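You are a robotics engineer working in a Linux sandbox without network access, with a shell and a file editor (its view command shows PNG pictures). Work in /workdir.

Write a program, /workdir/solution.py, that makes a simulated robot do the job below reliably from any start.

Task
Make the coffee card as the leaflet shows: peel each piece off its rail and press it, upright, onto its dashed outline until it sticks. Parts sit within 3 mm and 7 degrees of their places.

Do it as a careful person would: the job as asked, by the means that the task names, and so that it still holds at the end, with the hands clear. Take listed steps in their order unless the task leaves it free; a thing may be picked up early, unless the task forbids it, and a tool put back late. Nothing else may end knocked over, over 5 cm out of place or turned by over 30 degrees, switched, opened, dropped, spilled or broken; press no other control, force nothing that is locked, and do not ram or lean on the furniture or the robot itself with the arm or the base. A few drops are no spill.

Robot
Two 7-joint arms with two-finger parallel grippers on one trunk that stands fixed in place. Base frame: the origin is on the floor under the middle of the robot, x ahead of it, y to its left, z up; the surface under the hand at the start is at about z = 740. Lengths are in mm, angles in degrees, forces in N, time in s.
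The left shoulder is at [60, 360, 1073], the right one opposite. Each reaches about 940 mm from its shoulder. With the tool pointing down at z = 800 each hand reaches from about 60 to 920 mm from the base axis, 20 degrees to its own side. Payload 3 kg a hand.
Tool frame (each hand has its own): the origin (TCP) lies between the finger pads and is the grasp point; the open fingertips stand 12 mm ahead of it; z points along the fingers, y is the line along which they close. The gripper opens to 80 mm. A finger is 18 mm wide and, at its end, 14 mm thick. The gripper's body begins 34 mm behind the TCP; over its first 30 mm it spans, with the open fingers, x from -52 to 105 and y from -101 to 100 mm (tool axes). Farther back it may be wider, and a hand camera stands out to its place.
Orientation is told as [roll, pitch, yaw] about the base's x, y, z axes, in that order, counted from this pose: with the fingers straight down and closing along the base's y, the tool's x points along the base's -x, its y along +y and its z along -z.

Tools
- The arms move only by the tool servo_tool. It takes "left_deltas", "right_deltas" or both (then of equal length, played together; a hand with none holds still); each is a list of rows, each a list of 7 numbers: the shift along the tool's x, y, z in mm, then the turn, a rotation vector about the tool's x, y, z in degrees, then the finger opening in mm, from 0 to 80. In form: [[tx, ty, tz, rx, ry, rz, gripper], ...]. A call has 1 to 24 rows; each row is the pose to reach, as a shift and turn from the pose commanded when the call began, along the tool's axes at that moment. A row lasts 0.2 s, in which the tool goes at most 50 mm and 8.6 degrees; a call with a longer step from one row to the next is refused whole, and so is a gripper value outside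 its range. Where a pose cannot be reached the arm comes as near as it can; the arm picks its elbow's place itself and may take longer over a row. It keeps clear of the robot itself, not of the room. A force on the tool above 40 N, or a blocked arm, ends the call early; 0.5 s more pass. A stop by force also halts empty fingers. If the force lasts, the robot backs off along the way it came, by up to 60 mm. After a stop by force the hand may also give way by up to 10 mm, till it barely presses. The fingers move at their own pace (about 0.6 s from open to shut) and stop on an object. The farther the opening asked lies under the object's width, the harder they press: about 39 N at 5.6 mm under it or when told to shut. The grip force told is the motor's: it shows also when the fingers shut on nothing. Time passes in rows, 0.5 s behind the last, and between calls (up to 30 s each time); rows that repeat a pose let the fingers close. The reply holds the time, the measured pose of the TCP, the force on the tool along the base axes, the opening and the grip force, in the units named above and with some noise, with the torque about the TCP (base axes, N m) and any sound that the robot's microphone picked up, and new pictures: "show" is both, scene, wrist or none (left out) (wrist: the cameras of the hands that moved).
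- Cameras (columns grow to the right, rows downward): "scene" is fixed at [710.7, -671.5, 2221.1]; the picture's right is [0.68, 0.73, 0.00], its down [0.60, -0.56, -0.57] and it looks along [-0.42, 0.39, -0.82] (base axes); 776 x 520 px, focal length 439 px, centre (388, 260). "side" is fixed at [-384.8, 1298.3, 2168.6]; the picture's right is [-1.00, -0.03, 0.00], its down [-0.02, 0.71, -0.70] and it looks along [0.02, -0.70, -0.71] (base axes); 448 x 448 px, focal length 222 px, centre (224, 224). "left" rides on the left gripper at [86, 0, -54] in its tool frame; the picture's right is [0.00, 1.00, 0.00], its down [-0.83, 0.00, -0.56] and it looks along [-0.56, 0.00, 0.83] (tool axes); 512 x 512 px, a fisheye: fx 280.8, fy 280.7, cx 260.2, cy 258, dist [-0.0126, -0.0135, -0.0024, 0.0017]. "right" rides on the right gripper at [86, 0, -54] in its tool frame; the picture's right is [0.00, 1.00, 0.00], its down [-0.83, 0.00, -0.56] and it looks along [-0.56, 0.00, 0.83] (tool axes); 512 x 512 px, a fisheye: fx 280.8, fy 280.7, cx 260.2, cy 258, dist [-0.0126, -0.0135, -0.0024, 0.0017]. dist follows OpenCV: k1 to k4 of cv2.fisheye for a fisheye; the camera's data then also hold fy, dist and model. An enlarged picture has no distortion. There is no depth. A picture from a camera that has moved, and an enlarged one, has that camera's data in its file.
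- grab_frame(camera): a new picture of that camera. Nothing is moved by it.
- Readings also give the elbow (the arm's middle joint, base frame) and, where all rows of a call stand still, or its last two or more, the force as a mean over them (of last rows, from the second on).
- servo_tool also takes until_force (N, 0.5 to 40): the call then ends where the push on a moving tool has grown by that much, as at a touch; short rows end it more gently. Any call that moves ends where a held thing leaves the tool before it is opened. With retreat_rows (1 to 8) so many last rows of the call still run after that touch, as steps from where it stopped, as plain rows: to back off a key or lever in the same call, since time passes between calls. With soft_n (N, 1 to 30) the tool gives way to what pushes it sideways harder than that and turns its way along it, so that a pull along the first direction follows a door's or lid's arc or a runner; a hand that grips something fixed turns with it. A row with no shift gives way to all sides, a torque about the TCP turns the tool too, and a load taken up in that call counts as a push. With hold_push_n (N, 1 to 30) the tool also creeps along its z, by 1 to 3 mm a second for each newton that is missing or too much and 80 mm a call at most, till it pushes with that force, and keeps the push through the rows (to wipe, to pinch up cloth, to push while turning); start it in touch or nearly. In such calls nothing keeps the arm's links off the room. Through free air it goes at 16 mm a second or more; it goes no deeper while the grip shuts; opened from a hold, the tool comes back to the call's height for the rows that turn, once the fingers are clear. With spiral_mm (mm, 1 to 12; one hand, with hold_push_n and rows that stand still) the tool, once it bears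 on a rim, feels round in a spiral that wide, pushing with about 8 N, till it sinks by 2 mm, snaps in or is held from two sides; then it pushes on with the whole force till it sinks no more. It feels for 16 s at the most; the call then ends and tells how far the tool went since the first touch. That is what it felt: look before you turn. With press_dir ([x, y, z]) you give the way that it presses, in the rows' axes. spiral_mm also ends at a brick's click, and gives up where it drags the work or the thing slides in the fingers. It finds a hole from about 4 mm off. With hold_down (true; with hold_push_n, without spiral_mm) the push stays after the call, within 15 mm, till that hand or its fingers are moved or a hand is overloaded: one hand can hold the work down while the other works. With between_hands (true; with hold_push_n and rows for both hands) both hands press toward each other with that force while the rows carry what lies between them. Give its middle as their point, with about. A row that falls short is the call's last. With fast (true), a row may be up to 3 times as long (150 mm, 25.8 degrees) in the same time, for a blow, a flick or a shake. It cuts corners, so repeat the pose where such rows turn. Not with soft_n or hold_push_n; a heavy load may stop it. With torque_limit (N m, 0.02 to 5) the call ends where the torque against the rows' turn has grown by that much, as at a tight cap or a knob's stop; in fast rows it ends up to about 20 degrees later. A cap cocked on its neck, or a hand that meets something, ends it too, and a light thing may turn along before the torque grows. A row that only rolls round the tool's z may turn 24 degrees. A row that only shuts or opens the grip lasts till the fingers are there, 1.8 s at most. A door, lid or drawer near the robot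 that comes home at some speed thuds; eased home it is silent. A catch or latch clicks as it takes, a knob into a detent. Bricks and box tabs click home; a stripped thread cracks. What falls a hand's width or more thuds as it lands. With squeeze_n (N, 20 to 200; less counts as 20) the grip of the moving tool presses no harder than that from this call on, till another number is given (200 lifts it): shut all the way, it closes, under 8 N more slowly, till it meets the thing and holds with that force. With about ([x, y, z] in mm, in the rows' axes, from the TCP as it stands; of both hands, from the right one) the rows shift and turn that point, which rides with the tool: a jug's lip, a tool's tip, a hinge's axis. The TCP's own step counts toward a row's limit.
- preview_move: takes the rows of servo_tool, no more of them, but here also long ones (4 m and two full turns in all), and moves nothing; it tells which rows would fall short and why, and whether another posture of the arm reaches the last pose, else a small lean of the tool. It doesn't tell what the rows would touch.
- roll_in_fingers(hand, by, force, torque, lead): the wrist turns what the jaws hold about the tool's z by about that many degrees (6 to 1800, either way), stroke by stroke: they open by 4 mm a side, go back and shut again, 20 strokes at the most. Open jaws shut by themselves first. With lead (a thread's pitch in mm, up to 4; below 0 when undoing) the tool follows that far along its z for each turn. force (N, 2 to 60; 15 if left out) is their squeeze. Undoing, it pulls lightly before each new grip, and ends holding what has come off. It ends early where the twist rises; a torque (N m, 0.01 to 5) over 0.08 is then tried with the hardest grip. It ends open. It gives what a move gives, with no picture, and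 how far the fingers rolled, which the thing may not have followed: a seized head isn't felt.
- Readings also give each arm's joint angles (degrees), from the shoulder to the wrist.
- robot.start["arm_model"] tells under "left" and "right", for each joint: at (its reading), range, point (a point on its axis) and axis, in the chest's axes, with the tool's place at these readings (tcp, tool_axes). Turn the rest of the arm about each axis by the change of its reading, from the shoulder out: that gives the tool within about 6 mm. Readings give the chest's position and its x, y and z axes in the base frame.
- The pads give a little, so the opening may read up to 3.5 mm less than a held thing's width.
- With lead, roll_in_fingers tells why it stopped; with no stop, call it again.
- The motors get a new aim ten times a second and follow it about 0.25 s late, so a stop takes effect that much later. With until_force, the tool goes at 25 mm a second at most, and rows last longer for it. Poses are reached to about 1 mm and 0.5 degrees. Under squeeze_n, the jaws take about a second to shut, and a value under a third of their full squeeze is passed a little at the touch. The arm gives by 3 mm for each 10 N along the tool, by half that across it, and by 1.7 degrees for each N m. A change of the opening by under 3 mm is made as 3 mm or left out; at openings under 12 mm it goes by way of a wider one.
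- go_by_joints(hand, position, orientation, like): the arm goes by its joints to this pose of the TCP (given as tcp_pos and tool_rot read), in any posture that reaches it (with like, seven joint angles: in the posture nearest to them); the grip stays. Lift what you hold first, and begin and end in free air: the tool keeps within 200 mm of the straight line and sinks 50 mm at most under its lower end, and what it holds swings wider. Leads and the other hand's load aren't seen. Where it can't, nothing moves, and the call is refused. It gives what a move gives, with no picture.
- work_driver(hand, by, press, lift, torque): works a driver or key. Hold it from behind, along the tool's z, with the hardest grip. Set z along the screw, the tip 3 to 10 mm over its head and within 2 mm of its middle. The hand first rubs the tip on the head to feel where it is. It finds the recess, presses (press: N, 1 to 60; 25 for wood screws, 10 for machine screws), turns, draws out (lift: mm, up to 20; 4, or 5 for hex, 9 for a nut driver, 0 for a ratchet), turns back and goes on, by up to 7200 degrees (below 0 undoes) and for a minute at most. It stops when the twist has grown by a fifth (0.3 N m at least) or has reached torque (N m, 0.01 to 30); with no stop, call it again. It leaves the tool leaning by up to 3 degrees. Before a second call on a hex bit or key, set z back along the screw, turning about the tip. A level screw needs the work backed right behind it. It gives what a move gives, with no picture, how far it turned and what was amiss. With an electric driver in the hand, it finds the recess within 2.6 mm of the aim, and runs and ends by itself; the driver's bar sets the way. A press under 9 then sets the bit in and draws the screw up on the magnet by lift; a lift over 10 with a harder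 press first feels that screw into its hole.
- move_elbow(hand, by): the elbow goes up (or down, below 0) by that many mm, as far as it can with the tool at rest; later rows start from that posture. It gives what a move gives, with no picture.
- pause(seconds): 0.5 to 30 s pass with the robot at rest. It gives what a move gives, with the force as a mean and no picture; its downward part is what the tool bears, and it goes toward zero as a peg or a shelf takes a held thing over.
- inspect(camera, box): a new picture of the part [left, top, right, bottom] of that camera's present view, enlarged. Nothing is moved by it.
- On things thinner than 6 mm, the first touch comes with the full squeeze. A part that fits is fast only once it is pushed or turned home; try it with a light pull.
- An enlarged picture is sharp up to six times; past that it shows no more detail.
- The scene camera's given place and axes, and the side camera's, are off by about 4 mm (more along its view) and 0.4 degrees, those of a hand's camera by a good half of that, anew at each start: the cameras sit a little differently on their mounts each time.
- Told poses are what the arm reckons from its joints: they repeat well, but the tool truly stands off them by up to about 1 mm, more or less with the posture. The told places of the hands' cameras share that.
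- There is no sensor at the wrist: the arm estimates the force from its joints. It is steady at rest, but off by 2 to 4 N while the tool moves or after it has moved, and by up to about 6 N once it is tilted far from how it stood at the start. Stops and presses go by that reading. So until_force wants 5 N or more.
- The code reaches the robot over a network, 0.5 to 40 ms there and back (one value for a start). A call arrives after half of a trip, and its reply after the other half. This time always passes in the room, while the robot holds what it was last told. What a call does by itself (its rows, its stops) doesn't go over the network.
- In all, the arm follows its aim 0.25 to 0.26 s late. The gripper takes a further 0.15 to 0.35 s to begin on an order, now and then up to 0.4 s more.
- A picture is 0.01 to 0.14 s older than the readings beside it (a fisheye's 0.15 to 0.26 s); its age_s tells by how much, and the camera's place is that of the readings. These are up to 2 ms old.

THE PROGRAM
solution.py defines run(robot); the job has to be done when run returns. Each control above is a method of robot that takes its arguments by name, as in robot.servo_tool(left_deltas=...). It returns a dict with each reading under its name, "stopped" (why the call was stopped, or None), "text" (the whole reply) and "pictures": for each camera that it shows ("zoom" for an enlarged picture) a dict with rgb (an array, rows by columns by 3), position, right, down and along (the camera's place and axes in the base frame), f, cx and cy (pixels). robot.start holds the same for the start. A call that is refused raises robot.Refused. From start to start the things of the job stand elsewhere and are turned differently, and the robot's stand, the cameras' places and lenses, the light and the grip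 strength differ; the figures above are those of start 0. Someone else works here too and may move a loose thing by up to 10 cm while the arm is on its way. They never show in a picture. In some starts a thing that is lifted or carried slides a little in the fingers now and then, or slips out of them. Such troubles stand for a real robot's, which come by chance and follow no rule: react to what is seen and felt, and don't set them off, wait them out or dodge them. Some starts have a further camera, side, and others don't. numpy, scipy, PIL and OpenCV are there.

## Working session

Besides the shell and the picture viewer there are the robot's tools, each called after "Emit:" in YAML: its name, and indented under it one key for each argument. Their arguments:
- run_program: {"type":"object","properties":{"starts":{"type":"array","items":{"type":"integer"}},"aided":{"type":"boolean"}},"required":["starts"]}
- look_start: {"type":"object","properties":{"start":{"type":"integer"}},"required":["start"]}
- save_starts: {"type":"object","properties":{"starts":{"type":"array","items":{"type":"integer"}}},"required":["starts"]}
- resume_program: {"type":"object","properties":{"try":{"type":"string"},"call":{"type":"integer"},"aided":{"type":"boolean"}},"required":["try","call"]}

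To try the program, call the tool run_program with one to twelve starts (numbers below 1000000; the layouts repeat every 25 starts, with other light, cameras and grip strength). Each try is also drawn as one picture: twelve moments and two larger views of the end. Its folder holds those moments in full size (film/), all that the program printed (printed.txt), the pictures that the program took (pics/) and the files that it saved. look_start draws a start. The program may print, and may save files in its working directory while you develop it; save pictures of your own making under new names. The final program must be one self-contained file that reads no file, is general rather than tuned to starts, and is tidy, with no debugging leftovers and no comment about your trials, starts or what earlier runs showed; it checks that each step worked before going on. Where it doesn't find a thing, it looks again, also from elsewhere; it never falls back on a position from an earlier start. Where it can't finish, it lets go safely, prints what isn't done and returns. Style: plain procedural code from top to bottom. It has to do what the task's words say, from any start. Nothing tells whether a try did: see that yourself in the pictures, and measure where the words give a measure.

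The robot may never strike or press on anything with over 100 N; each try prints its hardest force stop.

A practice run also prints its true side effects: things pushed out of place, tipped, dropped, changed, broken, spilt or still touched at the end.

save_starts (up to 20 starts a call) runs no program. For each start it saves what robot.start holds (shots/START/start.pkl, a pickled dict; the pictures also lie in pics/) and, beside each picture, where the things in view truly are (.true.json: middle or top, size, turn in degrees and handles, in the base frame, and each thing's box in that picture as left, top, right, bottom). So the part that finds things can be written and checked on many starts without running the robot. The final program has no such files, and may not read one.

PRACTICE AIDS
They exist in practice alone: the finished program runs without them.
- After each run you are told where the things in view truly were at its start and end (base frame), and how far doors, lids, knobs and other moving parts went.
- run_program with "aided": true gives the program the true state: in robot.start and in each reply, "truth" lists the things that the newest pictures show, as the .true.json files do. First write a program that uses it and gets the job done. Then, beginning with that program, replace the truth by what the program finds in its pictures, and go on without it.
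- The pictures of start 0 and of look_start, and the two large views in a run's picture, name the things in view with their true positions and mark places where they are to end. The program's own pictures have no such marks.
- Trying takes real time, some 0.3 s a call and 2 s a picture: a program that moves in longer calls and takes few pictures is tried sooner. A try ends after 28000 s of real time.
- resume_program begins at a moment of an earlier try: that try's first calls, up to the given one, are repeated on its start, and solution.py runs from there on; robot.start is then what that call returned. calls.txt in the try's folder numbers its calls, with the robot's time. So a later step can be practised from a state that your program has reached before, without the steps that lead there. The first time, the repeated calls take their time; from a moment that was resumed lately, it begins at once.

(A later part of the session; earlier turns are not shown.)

```bash
cd /workdir && cat src/things.py src/arms.py
```

```text
# ---------------------------------------------------------------- finding the pieces

def new_piece(name, parent=None, slot=(0, 0)):
    """slot: where it belongs on its parent; offset: where it was last seen there, once it is laid down."""
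    piece = SimpleNamespace(name=name, kind=KINDS[name], parent=parent, children=[], offset=None, stuck=False,
                            slot=np.array([*slot, KINDS[name].thickness, 0.0]))
    if parent:
        parent.children.append(piece)
    return piece


def pose_on_card(job, piece):
    """Where the card, or a piece on it, is expected; for a piece not yet laid down, its outline."""
    if piece.parent is None:
        return np.array([job.card_pose[0], job.card_pose[1], job.mat + piece.kind.thickness, job.card_pose[3]])
    return compose(pose_on_card(job, piece.parent), piece.slot if piece.offset is None else piece.offset)


def strokes(line, inset=0.0, edge=1, ink=0):
    points, normals = sampled(line, inset)
    return np.c_[points, np.zeros(len(points)), normals, np.tile([edge, ink], (len(points), 1))]


def model_of(piece, pose, eye, leave_out=None):
    """A piece's edges as the eye sees them, with its print, its free outlines and the pieces on it."""
    rim = strokes(piece.kind.outline)
    facing = ((relative(pose, np.r_[eye, 0])[:2] - rim[:, :2]) * rim[:, 3:5]).sum(1) > 0.25 * (eye[2] - pose[2])
    parts = [rim, rim[facing] - [0, 0, piece.kind.thickness, 0, 0, 0, 0]]
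    parts += [strokes(*mark) for mark in piece.kind.marks]
    for child in piece.children:
        if child is leave_out:
            continue
        if child.stuck:
            offset, part = child.offset, model_of(child, compose(pose, child.offset), eye, leave_out)
        else:
            offset, part = child.slot * [1, 1, 0, 1], strokes(child.kind.outline, DASH_INSET, 0, piece.kind.ink)
        parts.append(np.c_[on_face(offset, part[:, :2]) + part[:, :3] * [0, 0, 1],
                           turned(part[:, 3:5], offset[3]), part[:, 5:]])
    return np.vstack(parts)


def looks_like(pictures, piece, pose):
    """Whether the face has the piece's colour and stands out, which a mere dashed outline doesn't."""
    around = sampled(piece.kind.outline, -2.0)[0]
    shades = []
    for points in (piece.kind.plain, around):
        colours, shown = colours_at(pictures, on_face(pose, points)[None])
        if not shown.any():
            return False
        shades.append(np.log(colours[shown] + 20))
    face = np.median(shades[0], 0)
    return (np.linalg.norm(face[[0, 2]] - face[1] - piece.kind.tint) < 0.4
            and np.percentile(np.linalg.norm(shades[1] - face, axis=1), 70) > 0.25)


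def find(pictures, piece, guess, reach, swing, depth=2.5, count=1, leave_out=None):
    """The poses of the good fits of a piece near the guess, the best first; heights come from apparent size."""
    fits = match(pictures, lambda pose, eye: model_of(piece, pose, eye, leave_out), guess, reach, swing, depth, count)
    return [pose for score, pose in fits if score > GOOD_FIT and looks_like(pictures, piece, pose)]


def brought_to(picture, pose, height, spot=(0, 0)):
    """A fitted pose, slid along the sight line through one spot of it to a height that is known better."""
    point = on_face(pose, spot)
    return np.r_[pose[:2] + seen_at(picture["position"], point, height) - point[:2], height, pose[3]]


def find_board(picture, height):
    """The pose of the green board in a wide picture, and whether all of it is in view."""
    under = np.array([*picture["position"][:2], height, 0.0])
    view, shown = top_view([picture], under, (300, 300), 0.5)
    red, green, blue = np.log(view + 20).transpose(2, 0, 1)
    mask = shown & (green - red > 0.17) & (green > blue - 0.05)
    mask = cv2.morphologyEx(mask.astype(np.uint8), cv2.MORPH_OPEN, np.ones((3, 3), np.uint8))
    blobs = cv2.findContours(mask, cv2.RETR_EXTERNAL, cv2.CHAIN_APPROX_SIMPLE)[0]
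    if not blobs or max(map(cv2.contourArea, blobs)) < 2000:
        return None, False
    middle, size, angle = cv2.minAreaRect(max(blobs, key=cv2.contourArea))
    angle += 90 * (size[0] < size[1])
    pose = compose(under, np.array([2 * (middle[0] - 300), 2 * (middle[1] - 300), 0, angle % 180 - 180]))
    return pose, np.abs(2 * np.sort(size)[::-1] - BOARD).max() < 40
# ---------------------------------------------------------------- the arms
# A hand's pose is the point between its fingertips and its yaw; lean tips it away from its camera.

def tool_axes(angles):
    return Rotation.from_euler("xyz", angles, degrees=True).as_matrix() @ POINTING_DOWN


def tool(job, hand):
    return np.array(job.reading[hand + "_tcp_pos"], float), tool_axes(job.reading[hand + "_tool_rot"])


def tips_of(position, axes):
    return np.r_[position + TIP * axes[:, 2], np.degrees(np.arctan2(-axes[0, 1], axes[1, 1]))]


def hand_pose(job, hand):
    return tips_of(*tool(job, hand))


def raised(pose, by):
    return pose + [0, 0, by, 0]


def at_height(pose, height):
    return raised(pose, height - pose[2])


def sag(lean):
    """How far the lowest corner of a leaning fingertip lies under its middle."""
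    return 5 * np.sin(np.radians(lean)) + 4 * (1 - np.cos(np.radians(lean)))


def play(job, hand, rows, **options):
    """Runs rows of six numbers; False if the call was stopped."""
    rows = [[*map(float, row), float(job.opening[hand])] for row in rows]
    job.reading = job.robot.servo_tool(**{hand + "_deltas": rows}, **options)
    return not job.reading["stopped"]


def move(job, hand, pose, step=40.0, rest=1, **options):
    """Goes straight to a pose and stays there for some rows; False if stopped on the way."""
    position, axes = job.aim[hand]
    goal = tool_axes([0, -job.lean[hand], pose[3]])
    way = pose[:3] - TIP * goal[:, 2] - position
    turn = Rotation.from_matrix(axes.T @ goal).as_rotvec(degrees=True)
    count = min(int(max(np.linalg.norm(way) / step, np.linalg.norm(turn) / 8)) + 1, 24 - rest)
    rows = [np.r_[axes.T @ way, turn] * min(k / count, 1) for k in range(1, count + rest + 1)]
    through = play(job, hand, rows, **options)
    part = 1.0 if through else np.clip((tool(job, hand)[0] - position) @ way / (way @ way + 1e-9), 0, 1)
    job.aim[hand] = position + part * way, axes @ Rotation.from_rotvec(part * turn, degrees=True).as_matrix()
    return through


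def move_to_height(job, hand, height, **options):
    """Goes straight up or down."""
    return move(job, hand, at_height(tips_of(*job.aim[hand]), height), **options)


def touch_down(job, hand, height):
    """Goes down gently to that height or until something is touched; True if it touched."""
    return not move_to_height(job, hand, height, step=1.2, rest=0, until_force=5.5)


def set_fingers(job, hand, opening):
    job.opening[hand] = min(opening, 80.0)
    play(job, hand, np.zeros((2, 6)))


def lift_clear(job, hand):
    """Rises straight up to where the fingertips pass over everything on the board."""
    if hand_pose(job, hand)[2] < job.mat + HOVER - 5:
        move_to_height(job, hand, job.mat + HOVER + 5, step=10.0)


def park(job, hand):
    if hand not in job.parked:
        lift_clear(job, hand)
        job.lean[hand] = 0.0
        move(job, hand, np.array([*job.shoulder[hand][:2] + [400, 120 * SIDES[hand]], job.mat + 250, 0]))
        job.parked.add(hand)


def travel(job, hand, pose, lean, step=40.0):
    """Takes a hand to a pose above the board, with the other hand out of the way."""
    for other in SIDES.keys() - {hand}:
        park(job, other)
    job.parked.discard(hand)
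    lift_clear(job, hand)
    job.lean[hand] = lean
    for _ in range(3):
        through = move(job, hand, pose, step)
        if through and np.linalg.norm((hand_pose(job, hand) - pose)[:3]) < 1.5:
            return True
        job.aim[hand] = tool(job, hand)
        if not through:
            break
    return False


def ways_to_hold(job, poses, across):
    """The ways for one hand to have a piece at all these poses, as (cost, hand, yaw to the piece, lean)."""
    for hand, side in SIDES.items():
        for rank, axis in enumerate(across):
            for yaw in (0, 180) if axis == "v" else (90, -90):
                twist = max(abs(wrapped(pose[3] + yaw + 45 * side)) for pose in poses)
                for lean in (0, 5, 10, 15):
                    back = WRIST * np.sin(np.radians(lean))
                    spare = REACH - max(
                        np.linalg.norm(pose[:2] - turned([back, 0], pose[3] + yaw) - job.shoulder[hand][:2])
                        for pose in poses)
                    cost = lean + 4 * rank + max(twist - 60, 0) / 3 + max(12 - spare, 0) - spare / 100
                    if spare > 0:
                        yield cost, hand, yaw, lean


# ---------------------------------------------------------------- the hand cameras

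def pad_model(eye):
    parts = []
    for outline in (PAD, PAD * [1, -1, 1]):
        for start, end in zip(outline[:-1], outline[1:]):
            along = np.diff(seen_at(eye, np.array([start, end]), 0.0), axis=0)[0]
            count = int(2 * np.linalg.norm(along))
            parts.append(np.c_[np.linspace(start, end, count, endpoint=False),
                               np.tile([*turned(along, 90), 1, 0], (count, 1))])
    return np.vstack(parts)


def calibrate(job, hand):
    """Works out where the hand's camera truly sits, from where it sees the pads of the open fingers."""
    picture = job.robot.grab_frame(camera=hand)["pictures"][hand]
    position, axes = tool(job, hand)
    mount = dict(picture, position=axes.T @ (picture["position"] - position),
                 **{axis: axes.T @ picture[axis] for axis in CAMERA_AXES})
    level = dict(mount, **{key: POINTING_DOWN @ mount[key] for key in ("position", *CAMERA_AXES)})
    score, pads = match([level], lambda pose, eye: pad_model(eye), np.zeros(4), 10, 0, 10)[0]
    job.mount[hand], job.mount_error[hand] = mount, POINTING_DOWN @ pads[:3]
    return score > GOOD_FIT


def take_picture(job, hand, points=None):
    """A picture from the hand's camera, enlarged around the points if there are any."""
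    position, axes = tool(job, hand)
    error = axes @ job.mount_error[hand]
    if points is None:
        picture = job.robot.grab_frame(camera=hand)["pictures"][hand]
    else:
        mount = job.mount[hand]
        pixels = project(dict(mount, position=position + axes @ mount["position"] - error,
                              **{axis: axes @ mount[axis] for axis in CAMERA_AXES}), points)
        size = min(mount["rgb"].shape[:2])
        low, high = pixels.min(0).clip(0, size), pixels.max(0).clip(0, size)
        half = max((high - low).max() / 2, size / 12)
        middle = ((low + high) / 2).clip(half, size - half)
        box = [int(edge) for edge in (*middle - half, *middle + half)]
        picture = job.robot.inspect(camera=hand, box=box)["pictures"]["zoom"]
    tips, gap = hand_pose(job, hand), job.reading[hand + "_finger_gap"] / 2 + 2
    blind = [(tips, (-13, gap), (1e4, 1e4)), (tips, (-13, -1e4), (1e4, -gap)), (tips, (100, -1e4), (1e4, 1e4))]
    return dict(picture, position=picture["position"] - error, blind=blind)


def corners(pose, half):
    return on_face(pose, rectangle(*half))
```

```bash
cd /workdir && cat src/job.py src/devtail.py
```

```text
# ---------------------------------------------------------------- the job

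def overlook(job, hand):
    """Brings the hand's camera high over the board, trying from several places. False if the board isn't seen."""
    for elsewhere in ([0, 0], [0, 200], [0, -200], [-100, 0]):
        middle = job.board[:2] + elsewhere
        for _ in range(2):
            travel(job, hand, np.array([min(middle[0], 750) - 20, middle[1], job.mat + 310, 0]), 0.0)
            board, whole = find_board(take_picture(job, hand), job.mat)
            if board is None:
                break
            if whole and np.linalg.norm(board[:2] - middle) < 70:
                job.board = board
                return True
            middle = board[:2]
    return False


def survey(job, hand):
    """Looks over the whole board for the card and for every piece that isn't stuck on yet."""
    if not overlook(job, hand):
        return False
    pictures = [take_picture(job, hand, corners(compose(job.board, np.r_[BOARD * [u, v], 0, 0]), BOARD / [5.6, 3.6]))
                for u in (0, -1 / 3, 1 / 3) for v in (-1 / 4, 1 / 4)]
    cards = find(pictures, job.card, raised(job.board, 1), 40, 3, depth=6)
    if cards:
        job.card_pose = brought_to(pictures[0], cards[0], job.mat + 1)
    for name in dict.fromkeys(piece.name for piece in job.pieces if not piece.stuck):
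        job.loose[name] = find_loose(job, pictures, name)
    return bool(cards)


def find_loose(job, pictures, name):
    """The poses of the loose pieces of one kind: upright as on their rails or, failing that, turned any way."""
    same = [piece for piece in job.pieces if piece.name == name]
    taken = [pose_on_card(job, piece) for piece in same if piece.stuck]
    piece, poses = same[-1], []
    guess = raised(job.board, RAIL_HEIGHT + piece.kind.thickness)
    for swing, depth in ((3, 2.5), (piece.kind.swing, 8)):
        if len(taken + poses) < len(same):
            for pose in find(pictures, piece, guess, BOARD / 2, swing, depth, count=len(same) + 6):
                pose = brought_to(pictures[0], pose, guess[2])
                if all(np.linalg.norm((pose - other)[:2]) > 12 for other in taken + poses):
                    poses.append(pose)
    return poses[:len(same) - len(taken)]


def choose(job, piece):
    """Which loose piece to take for this outline, one astray on the card first, and by which hand, yaw and lean."""
    place = pose_on_card(job, piece)
    ways = [((np.abs(relative(job.card_pose, pose)[:2]) > job.card.kind.half + 10).any(), cost, index, hand, yaw, lean)
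            for index, pose in enumerate(job.loose[piece.name])
            for cost, hand, yaw, lean in ways_to_hold(job, [pose, place], piece.kind.across)]
    return min(ways)[2:] if ways else None


def holding(job, hand, width):
    return abs(job.reading[hand + "_finger_gap"] - width + 0.5) < 2.5 and job.reading[hand + "_grip_force"] > 5


def let_go(job, hand, width):
    set_fingers(job, hand, width + 6)
    move_to_height(job, hand, job.mat + RAIL_HEIGHT + HOVER, step=8.0)


def pick_up(job, piece, pose, hand, yaw, lean, width):
    """Pinches the piece by its edges and peels it off. Gives its pose relative to the hand, or None."""
    thickness, grasp = piece.kind.thickness, np.array([0, 0, 0, yaw])
    job.opening[hand] = width + 6
    if not travel(job, hand, at_height(compose(pose, grasp), job.mat + RAIL_HEIGHT + HOVER), lean):
        return None
    picture = take_picture(job, hand, corners(pose, piece.kind.half + 15))
    fits = find([picture], piece, at_height(pose, job.mat + 6 + thickness), 14, 8, depth=6)
    if not fits:
        return None
    high = fits[0][2] - thickness - job.mat > RAIL_HEIGHT - 2
    pose = brought_to(picture, fits[0], job.mat + (RAIL_HEIGHT if high else 2) + thickness)

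    move(job, hand, raised(compose(pose, grasp), 10), step=12.0, rest=0)
    move_to_height(job, hand, pose[2] + 2 + sag(lean), step=5.0, rest=0, until_force=8)
    if not touch_down(job, hand, job.mat - 6):
        return None
    floor = hand_pose(job, hand)[2] - sag(lean)
    bottom = floor + RAIL_HEIGHT if high and floor < job.mat + 2.5 else floor
    if high and abs(bottom - RAIL_HEIGHT - job.mat) < 1.5:
        job.mat = bottom - RAIL_HEIGHT
    pose = brought_to(picture, fits[0], bottom + thickness)

    move(job, hand, at_height(compose(pose, grasp), max(bottom - 0.7, floor + sag(lean) + 0.2)), step=4.0, rest=0)
    set_fingers(job, hand, width + 2)
    set_fingers(job, hand, width - 2)
    held = relative(hand_pose(job, hand), pose)
    if not holding(job, hand, width):
        return None
    move_to_height(job, hand, bottom + 4, step=1.5, rest=0)
    move_to_height(job, hand, job.mat + RAIL_HEIGHT + HOVER, step=8.0, rest=0)
    return held if holding(job, hand, width) else None


def picture_of_outline(job, hand, piece, pose):
    """A picture of the piece at that pose and of the parent around its outline."""
    limit = piece.parent.kind.half + 8
    around = (piece.slot[:2] + np.array(rectangle(*piece.kind.half + 45))).clip(-limit, limit)
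    return take_picture(job, hand, np.vstack([on_face(pose_on_card(job, piece.parent), around),
                                              corners(pose, piece.kind.half + 6)]))


def find_parent(job, picture, piece, leave_out=None):
    guess = pose_on_card(job, piece.parent)
    fits = find([picture], piece.parent, guess, 7, 3, leave_out=leave_out)
    return brought_to(picture, fits[0], guess[2], piece.slot[:2]) if fits else None


def lay_down(job, piece, held, hand, width):
    """Carries the piece low to its outline, lines it up by what the camera shows, and lets it go there."""
    lean = job.lean[hand]
    for _ in range(3):
        hover = raised(compose(pose_on_card(job, piece), relative(held, np.zeros(4))), HOVER)
        travel(job, hand, hover, lean, step=25.0)
        if not holding(job, hand, width):
            return False
        tips = hand_pose(job, hand)
        guess = compose(tips, held)
        picture = picture_of_outline(job, hand, piece, guess)
        fits = find([picture], piece, guess, 7, 10)
        if fits:
            held = relative(tips, brought_to(picture, fits[0], guess[2]))
        picture["blind"].append((raised(compose(tips, held), -1.5), -piece.kind.half - 3, piece.kind.half + 3))
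        parent = find_parent(job, picture, piece)
        if parent is not None:
            break
        survey(job, hand)
    else:
        return False

    goal = compose(compose(parent, piece.slot), relative(held, np.zeros(4)))
    goal = at_height(goal, max(goal[2], parent[2] + sag(lean)))
    move(job, hand, raised(goal, 14), step=8.0, rest=0)
    move(job, hand, raised(goal, 3.5), step=4.0, rest=0)
    if not holding(job, hand, width):
        return False
    touch_down(job, hand, goal[2] - 0.3)
    let_go(job, hand, width)
    return True


def check_place(job, piece, hand):
    """Measures how the piece lies on its parent. Gives its pose, or None if either isn't seen."""
    picture = picture_of_outline(job, hand, piece, pose_on_card(job, piece))
    parent = find_parent(job, picture, piece, leave_out=piece)
    fits = [] if parent is None else find([picture], piece, compose(parent, piece.slot), 8, 10)
    pose = brought_to(picture, fits[0], parent[2] + piece.kind.thickness) if fits else None
    piece.offset = relative(parent, pose) if fits else None
    return pose


def within(piece, distance, angle):
    if piece.offset is None:
        return False
    error = piece.offset - piece.slot
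    return np.linalg.norm(error[:2]) < distance and abs(error[3]) < angle


def press(job, piece, pose, hand, yaw):
    """Presses the piece on with the shut fingertips, a long one at three spots. True if the force was felt."""
    set_fingers(job, hand, 0.0)
    for u in (0, -55, 55) if piece.kind.half[0] > 60 else (0,):
        spot = compose(pose, np.array([u, 0, sag(job.lean[hand]), yaw]))
        move(job, hand, raised(spot, 10), step=20.0, rest=0)
        move(job, hand, raised(spot, 3), step=4.0, rest=2)
        idle = job.reading[hand + "_ft_force"][2]
        if not touch_down(job, hand, spot[2] - 7):
            return False
        inward = job.shoulder[hand][:2] - spot[:2]
        push = np.array([*0.25 * inward / np.linalg.norm(inward), -1, 0])
        surface = tips_of(*job.aim[hand])
        for depth in (6.5, 8.5, 10.5):
            move(job, hand, surface + depth * push, step=1.2, rest=5)
            if job.reading[hand + "_ft_force"][2] - idle > PRESS_FORCE:
                break
        else:
            return False
        move(job, hand, surface, step=2.5, rest=0)
        move(job, hand, raised(surface, 10), step=5.0, rest=0)
    return True


def add_piece(job, piece):
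    """Takes one piece from wherever it lies to its outline and sticks it on; tries anew where a step fails."""
    hand = "left"
    for attempt in range(8):
        way = choose(job, piece)
        if way:
            index, hand, yaw, lean = way
            width = 2 * piece.kind.half[1 if yaw % 180 == 0 else 0]
            held = pick_up(job, piece, job.loose[piece.name].pop(index), hand, yaw, lean, width)
            if held is not None and lay_down(job, piece, held, hand, width):
                pose = check_place(job, piece, hand)
                if within(piece, 2.0 + 0.1 * attempt, 4) and press(job, piece, pose, hand, yaw):
                    job.opening[hand] = width + 10
                    move(job, hand, compose(pose, np.array([0, 0, HOVER, yaw])), step=20.0, rest=3)
                    pose = check_place(job, piece, hand)
                    if within(piece, 2.6, 6):
                        piece.stuck = True
                        return True
                piece.offset = None
                if pose is not None:
                    job.loose[piece.name].append(pose)
                    continue
            else:
                let_go(job, hand, width)
        survey(job, hand)
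    return False


def run(robot):
    start = robot.start
    card = new_piece("card")
    pieces = []
    for name, onto, u, v in LEAFLET:
        pieces.append(new_piece(name, next(piece for piece in [card, *pieces] if piece.name == onto), (u, v)))
    shoulder = {hand: np.array(start["chest position"])
                + np.array(start["arm_model"][hand]["point"][0]) @ np.array(start["chest axes"]) for hand in SIDES}
    between_hands = (np.array(start["left_tcp_pos"]) + start["right_tcp_pos"]) / 2
    job = SimpleNamespace(robot=robot, reading=start, shoulder=shoulder, card=card, pieces=pieces, card_pose=None,
                          loose={}, mat=TABLE_TOP + BOARD_HEIGHT, board=between_hands + [150, 0, 0], parked=set(),
                          opening=dict.fromkeys(SIDES, 80.0), lean=dict.fromkeys(SIDES, 0.0), mount={}, mount_error={})
    job.aim = {hand: tool(job, hand) for hand in SIDES}
    try:
        for hand in SIDES:
            if not calibrate(job, hand):
                park(job, hand)
                calibrate(job, hand)
        if survey(job, "left") or survey(job, "right"):
            for piece in pieces:
                if not add_piece(job, piece):
                    break
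    except robot.Refused as refusal:
        print("The robot refused a move:", refusal)
    for hand in SIDES:
        park(job, hand)
    for piece in pieces:
        if not piece.stuck:
            print(f"Not done: the {piece.name} isn't stuck on the {piece.parent.name}.")


# ======================= development only
import time as _time
_log = []
_J = [None]
def L(*a):
    t = _J[0].reading.get('clock', 0) if _J[0] else 0
    _log.append('%6.1f ' % t + ' '.join(str(np.round(x, 2).tolist()) if isinstance(x, (np.ndarray, float, np.floating)) else str(x) for x in a))
    open('log.txt', 'a').write(_log[-1] + '\n')
_npic = [0]; _goal = [None]
_match = match
_last = [None]
def match(pictures, model_at, guess, reach, swing, depth, count=1):
    t = _time.process_time(); r = _match(pictures, model_at, guess, reach, swing, depth, count)
    _last[0] = ([round(float(f[0]), 2) for f in r], r[0][1], 'dz', r[0][1][2] - guess[2], 'guess', guess, 't %.1f' % (_time.process_time() - t))
    return r
_find = find
def find(pictures, piece, guess, reach, swing, depth=2.5, count=1, leave_out=None):
    r = _find(pictures, piece, guess, reach, swing, depth, count, leave_out)
    L('    find', piece.name, 'pic', _npic[0], 'n', len(r), *_last[0])
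    return r
_take = take_picture
def take_picture(job, hand, points=None):
    p = _take(job, hand, points); _npic[0] += 1
    import pickle
    pickle.dump({k: v for k, v in p.items() if k != 'rgb'}, open('p%03d.pkl' % _npic[0], 'wb'))
    return p
_play = play
def play(job, hand, rows, **o):
    _J[0] = job
    ok = _play(job, hand, rows, **o); r = job.reading
    L('        ', hand[0], len(rows), np.round(hand_pose(job, hand), 1), 'err', np.round(hand_pose(job, hand) - _goal[0], 1) if _goal[0] is not None else '', 'F', r[hand + '_ft_force'], 'gap', r[hand + '_finger_gap'], r[hand + '_grip_force'], (r['stopped'] or '').replace('the force on the tool changed by as much as was asked', 'TOUCH').split('; the commanded')[0][:160], ('SOUND ' + str(r['sound'])) if r.get('sound') else '')
    return ok
_move = move
def move(job, hand, pose, step=40.0, rest=1, **o):
    _goal[0] = pose; return _move(job, hand, pose, step, rest, **o)
_sum = []
def _wrap(name, show):
    f = globals()[name]
    def g(*a, **k):
        _J[0] = a[0]; L(' ', name, '...'); r = f(*a, **k); L(' ', name, '=>', *show(a, r)); return r
    globals()[name] = g
def _ev(s): _sum.append(s); return s
_wrap('calibrate', lambda a, r: (r, _last[0][0], a[0].mount_error[a[1]]))
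_wrap('survey', lambda a, r: (r, _ev('S' if r else 'S!'), a[0].board, {k: len(v) for k, v in a[0].loose.items()}))
_wrap('choose', lambda a, r: (_ev('\n' + a[1].name + ' ' + (('%s/%d/%d' % (r[1][0], r[2], r[3])) if r else 'NONE')),))
_wrap('pick_up', lambda a, r: (r, 'mat', a[0].mat, _ev('PICKFAIL') if r is None else ''))
_wrap('lay_down', lambda a, r: (r, _ev('LAYFAIL') if not r else ''))
_wrap('check_place', lambda a, r: (r, _ev('UNSEEN' if r is None else '%.1f,%.1f,%.1f' % tuple((a[1].offset - a[1].slot)[[0, 1, 3]]))))
_wrap('press', lambda a, r: (r, _ev('P' if r else 'PRESSFAIL')))
_st = {}
_fp = find_parent
def find_parent(job, picture, piece, leave_out=None):
    r = _fp(job, picture, piece, leave_out); _st['parent' if leave_out is None else 'parent2'] = r; return r
_td = touch_down
def touch_down(job, hand, height):
    _st['aim'] = tips_of(*job.aim[hand]); return _td(job, hand, height)
_lg = let_go
def let_go(job, hand, width):
    _st['tips'] = hand_pose(job, hand); _st['goal'] = _st.get('aim'); return _lg(job, hand, width)
_cp = check_place
def check_place(job, piece, hand):
    r = _cp(job, piece, hand)
    if r is not None and _st.get('tips') is not None and _st.get('parent') is not None:
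        g, t = _st['goal'], _st.pop('tips'); s1, s2 = compose(_st['parent'], piece.slot), compose(_st['parent2'], piece.slot)
        T = lambda d: np.round(turned(d[:2], -g[3]) * [-1, 1], 2)
        L('  ERR', piece.name.replace(' ', '_'), hand, round(g[3]), job.lean[hand], 'arm', *T(t - g), 'held', *T(r - compose(t, relative(g, s1))), 'parent', *T(s1 - s2), 'total', *T(r - s2), 'turn', wrapped(r[3] - s2[3]))
    return r
_run = run
def run(robot):
    t = _time.time()
    try: _run(robot)
    finally:
        s = ' '.join(_sum); open('sum.txt', 'w').write(s); L('END real', _time.time() - t)
        print(s.replace('\n', '| ')[-1500:] if VERBOSE else ' '.join(x.strip() for x in _sum if 'FAIL' in x or 'UNSEEN' in x or 'NONE' in x or x[0] == 'S'))
VERBOSE = True
```

```bash
cd /workdir && for s in 0 7 4 3; do echo "== $s"; cat runs/019_start$s/sum.txt; echo; done; ls runs; cat rp.py replay.py
```

```text
== 0
S 
white panel l/0/0 -1.9,2.6,0.1 
white panel l/0/0 S! S! S! LAYFAIL S! 
white panel l/0/0 PICKFAIL S! 
white panel l/0/0 PICKFAIL S! 
white panel l/0/0 PICKFAIL S! 
white panel l/0/0 PICKFAIL S! 
white panel l/0/0 PICKFAIL S! 
white panel l/0/0 PICKFAIL S!
== 7
S 
white panel l/0/0 -1.0,2.2,0.0 
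white panel l/0/0 -1.1,0.8,-0.0 P -0.9,0.8,-0.0 
tan panel l/0/0 0.5,-0.1,-0.0 P 0.5,-0.1,-0.1 
yellow cup l/0/0 -2.6,0.2,0.1 
yellow cup l/0/0 -1.4,0.3,0.1 P -1.4,0.3,0.1 
teal cup l/0/0 -2.1,0.7,0.2 
teal cup l/0/0 -1.7,0.4,-0.3 P -1.7,0.3,-0.3 
red cup l/0/0 -1.1,-0.4,-0.2 P -1.1,-0.4,-0.2 
banner l/0/0 0.2,0.0,0.2 P 0.3,-0.0,0.1 
oval l/0/0 -0.6,0.2,0.1 P -0.6,0.2,0.1 
steam l/90/0 UNSEEN S 
steam l/90/0 0.9,-0.3,-0.5 P 0.9,-0.2,-0.6 
steam l/90/0 0.0,-1.3,0.1 P 0.1,-1.2,-0.0 
steam l/90/15 -0.1,-2.1,-0.9 
steam l/90/0 0.4,-0.8,0.1 P 0.5,-0.8,0.1 
heart l/90/15 -0.1,-2.4,7.5 
heart l/0/0 0.2,0.1,-1.2 P 0.1,0.1,-1.3 
heart r/90/10 -0.9,1.3,0.1 P -0.9,1.3,0.0 
heart r/90/5 -1.4,-2.8,0.0 
heart l/0/0 0.2,0.8,-0.1 P 0.2,0.8,-0.2
== 4
S 
white panel l/0/0 -2.3,2.2,0.0 
white panel l/0/0 -2.5,2.1,-0.1 
white panel l/0/0 -1.3,1.2,-0.2 P -1.2,1.1,-0.1 
tan panel l/0/0 -0.1,0.9,-0.0 P -0.1,0.9,0.0 
yellow cup r/180/0 -0.4,-0.6,0.2 P -0.4,-0.6,0.3 
teal cup r/180/0 0.7,-0.5,-0.2 P 0.6,-0.5,-0.3 
red cup l/0/0 -0.6,-0.7,0.2 P -0.5,-0.7,0.2 
banner l/0/0 0.7,-1.6,-0.0 P 0.7,-1.6,0.0 
oval l/0/0 0.8,0.2,0.2 P 0.8,0.2,0.2 
steam l/90/10 -0.1,-0.9,-0.2 P -0.1,-1.0,-0.2 
steam r/90/5 1.4,-0.4,-0.5 P 1.4,-0.3,-0.5 
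steam r/90/0 -0.2,0.8,-0.5 P -0.2,0.8,-0.6 
heart r/180/10 -0.1,0.1,-0.8 P -0.2,0.2,-0.4 
heart r/180/0 -2.2,-1.6,-0.9 
heart l/0/0 0.6,0.4,-0.8 P 0.5,0.4,-0.8 
heart r/180/0 UNSEEN S 
heart r/180/0 UNSEEN S 
heart r/180/0 0.5,1.3,0.0 P 0.5,1.3,0.1
== 3
S 
white panel l/0/0 -1.7,1.5,-0.0 
white panel l/0/0 -2.0,1.8,-0.0 
white panel l/0/0 -2.2,1.4,0.1 
white panel l/0/0 -2.8,1.4,-0.0 
white panel l/0/0 -1.1,1.0,-0.5 P -1.2,1.0,-0.5 
tan panel l/0/0 -0.1,0.6,0.0 P -0.1,0.7,0.0 
yellow cup r/180/0 LAYFAIL S 
yellow cup r/180/0 0.7,0.4,-0.0 P 0.8,0.4,-0.1 
teal cup r/180/0 1.3,-0.5,0.3 P 1.3,-0.5,0.2 
red cup r/180/0 0.5,-0.4,0.1 P 0.5,-0.3,0.0 
banner l/0/0 1.3,0.2,0.5 P 1.4,0.1,0.5 
oval l/0/0 0.6,-0.5,-0.7 P 0.5,-0.5,-0.8 
steam r/90/10 -0.0,-1.0,-0.5 P -0.0,-1.0,-0.5 
steam r/90/0 -0.1,-1.1,0.5 P -0.2,-1.0,0.4 
steam r/90/0 -0.8,-0.2,0.1 P -0.8,-0.1,0.2 
heart r/180/0 0.4,1.1,-0.1 P 0.4,1.1,-0.1 
heart r/180/0 -2.5,1.7,-0.3 
heart r/180/0 -1.5,-1.0,-2.1 P -1.5,-1.0,-2.2 
heart r/180/0 -1.5,0.1,-1.1 P -1.5,0.1,-1.4
003_start0
004_start0
005_start0
006_start0
007_start0
008_start0
009_start0
010_start0
011_start0
012_start0
013_start0
015_start0
016_start0
017_start0
018_start0
019_start0
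019_start3
019_start4
019_start7
import glob,pickle,json,cv2,numpy as np
from main import *
from dev import sheet
np.set_printoptions(suppress=True,precision=2,linewidth=170)
def rdir(run): return sorted(glob.glob(f'runs/{run}*'))[0]
_c={}
def pic(run,n):
    d=rdir(run); p=pickle.load(open(f'{d}/p{n:03d}.pkl','rb'))
    if d not in _c: _c[d]=[(f,json.load(open(f))) for f in sorted(glob.glob(d+'/pics/*.json')) if 'true' not in f and '/000_' not in f]
    c=[f for f,j in _c[d] if abs(j['cx']-p['cx'])+abs(j['cy']-p['cy'])+abs(j['f']-p['f'])<.01 and np.abs(np.array(j['along'])-p['along']).max()<1e-5 and abs(j['age_s']-p['age_s'])<1e-6 and np.linalg.norm(np.array(j['position'])-p['position'])<12]
    p['rgb']=cv2.imread(c[0][:-5]+'.png')[:,:,::-1].copy(); return p
def pieces():
    card=new_piece('card'); ps=[]
    for name,onto,u,v in LEAFLET: ps.append(new_piece(name,next(p for p in [card,*ps] if p.name==onto),(u,v)))
    return card,ps
def overlay(p,piece,pose,half,s,leave_out=None):
    pose=np.array(pose,float); v,sh=top_view([p],pose,(int(half[0]*s),int(half[1]*s)),s); v=v.clip(0,255).astype('uint8')
    m=model_of(piece,pose,p['position'],leave_out)
    P=on_face(pose,m[:,:2])+m[:,:3]*[0,0,1]; q=turned(seen_at(p['position'],P,pose[2])-pose[:2],-pose[3])*s+[int(half[0]*s),int(half[1]*s)]
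    for a,k in list(zip(q,m[:,6]))[::2]: cv2.circle(v,(int(round(a[0])),int(round(a[1]))),0,(0,255,255) if k==0 else (255,0,255),-1)
    return np.ascontiguousarray(v[::-1])
from rp import *
import re,copy,ast
def events(run):
    """yields dict(stage,name,pic,pose,guess,piece,leave_out,tips,hand) for each low find"""
    card,ps=pieces(); cur=-1; stage=None; out=[]; tips=None; hand=None; gap=None; pressed=False; release=None
    for line in open(rdir(run)+'/log.txt'):
        m=re.match(r'\s*[\d.]+\s+([lr]) \d+ (\[.*?\]) .*gap ([\d.]+)',line)
        if m:
            hand=m[1]; tips=np.array(ast.literal_eval(m[2]))
            if stage=='lay_down' and float(m[3])>gap+4: release=tips
            gap=float(m[3]); continue
        m=re.match(r'\s*[\d.]+\s+(\w+) \.\.\.',line)
        if m:
            if m[1]=='choose': pressed=False
            stage=m[1]; continue
        m=re.match(r'(.*) ([lr])/(-?\d+)/(\d+)',line)
        if m:
            cur=next(i for i,p in enumerate(ps) if not p.stuck); lean=int(m[4]); continue
        if 'press => True' in line: pressed=True
        m=re.match(r'.*check_place => \[.*\] (.*),(.*),(.*)',line)
        if m and pressed:
            ps[cur].stuck=True; ps[cur].offset=ps[cur].slot+[float(m[1]),float(m[2]),0,float(m[3])]
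        m=re.match(r'.*find (.*) pic (\d+) n (\d+) (\[.*?\]) (\[.*?\]) dz (\S+) guess (\[.*?\])',line)
        if m and stage in('pick_up','lay_down','check_place') and tips[2]<850:
            c,p2=copy.deepcopy((card,ps)); pc=p2[cur]; own=m[1]==pc.name
            out.append(dict(run=run,stage=stage,name=m[1],pic=int(m[2]),ok=int(m[3]),score=ast.literal_eval(m[4])[0],pose=np.array(ast.literal_eval(m[5])),guess=np.array(ast.literal_eval(m[7])),
                piece=pc if own else pc.parent,child=pc,own=own,leave_out=pc if (stage=='check_place' and not own) else None,tips=tips,hand=hand,gap=gap,pressed=pressed,lean=lean,release=release))
    return out
def fit6(e,p,free=(0,1,2,3,4,5),start=None,scale=4):
    pose=np.array(e['pose'] if start is None else start); eye=p['position']
    m=model_of(e['piece'],pose,eye,e['leave_out'])
    half=((np.abs(m[:,:2]).max(0)+10)*scale).astype(int)
    field,con,known=edge_field(*top_view([p],pose,half,scale),scale); level=field/con; sharp=field/np.sqrt(con)
    ang=2*np.arctan2(m[:,4],m[:,3]); d=np.c_[np.cos(ang),np.sin(ang)]; W=np.c_[d*m[:,5:6],d*m[:,6:]]
    size=np.abs(m[:,:2]).max()
    def spots(v):
        P=on_face(compose(pose,np.array([v[0],v[1],0,v[3]*57.3/size])),m[:,:2])+m[:,:3]*[0,0,1]
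        P[:,2]+=(m[:,0]*v[4]+m[:,1]*v[5])/size
        c=on_face(pose,np.zeros(2)); P+=(eye-c)/(eye-c)[2]*v[2]*(eye[2]-pose[2])/size
        return turned(seen_at(eye,P,pose[2])-pose[:2],-pose[3])*scale+half
    def full(k):
        v=np.zeros(6); v[list(free)]=k; return v
    f=lambda k:-(values_at(sharp,spots(full(k)))*W).sum()
    k=np.zeros(len(free))
    for _ in range(2): k=minimize(f,k,method='Nelder-Mead',options=dict(initial_simplex=k+np.vstack([np.zeros(len(k)),.3*np.eye(len(k))]),xatol=.005,fatol=.01)).x
    v=full(k); c=on_face(pose,np.zeros(2))
    out=compose(pose,np.array([v[0],v[1],0,v[3]*57.3/size])); out[:3]+=(eye-c)/(eye-c)[2]*v[2]*(eye[2]-pose[2])/size
    s=spots(v); sc=np.minimum((values_at(level,s)*W).sum(1),1).sum()/values_at(known,s).sum()
    return out,np.degrees(v[4:]/size),sc

def placements(run):
    ev=events(run); out=[]
    for i in range(len(ev)-3):
        a,b,c,d=ev[i:i+4]
        if a['stage']=='lay_down' and a['own'] and b['stage']=='lay_down' and c['stage']=='check_place' and d['stage']=='check_place' and d['own'] and b['ok'] and c['ok']: out.append((a,b,c,d))
    return out
```

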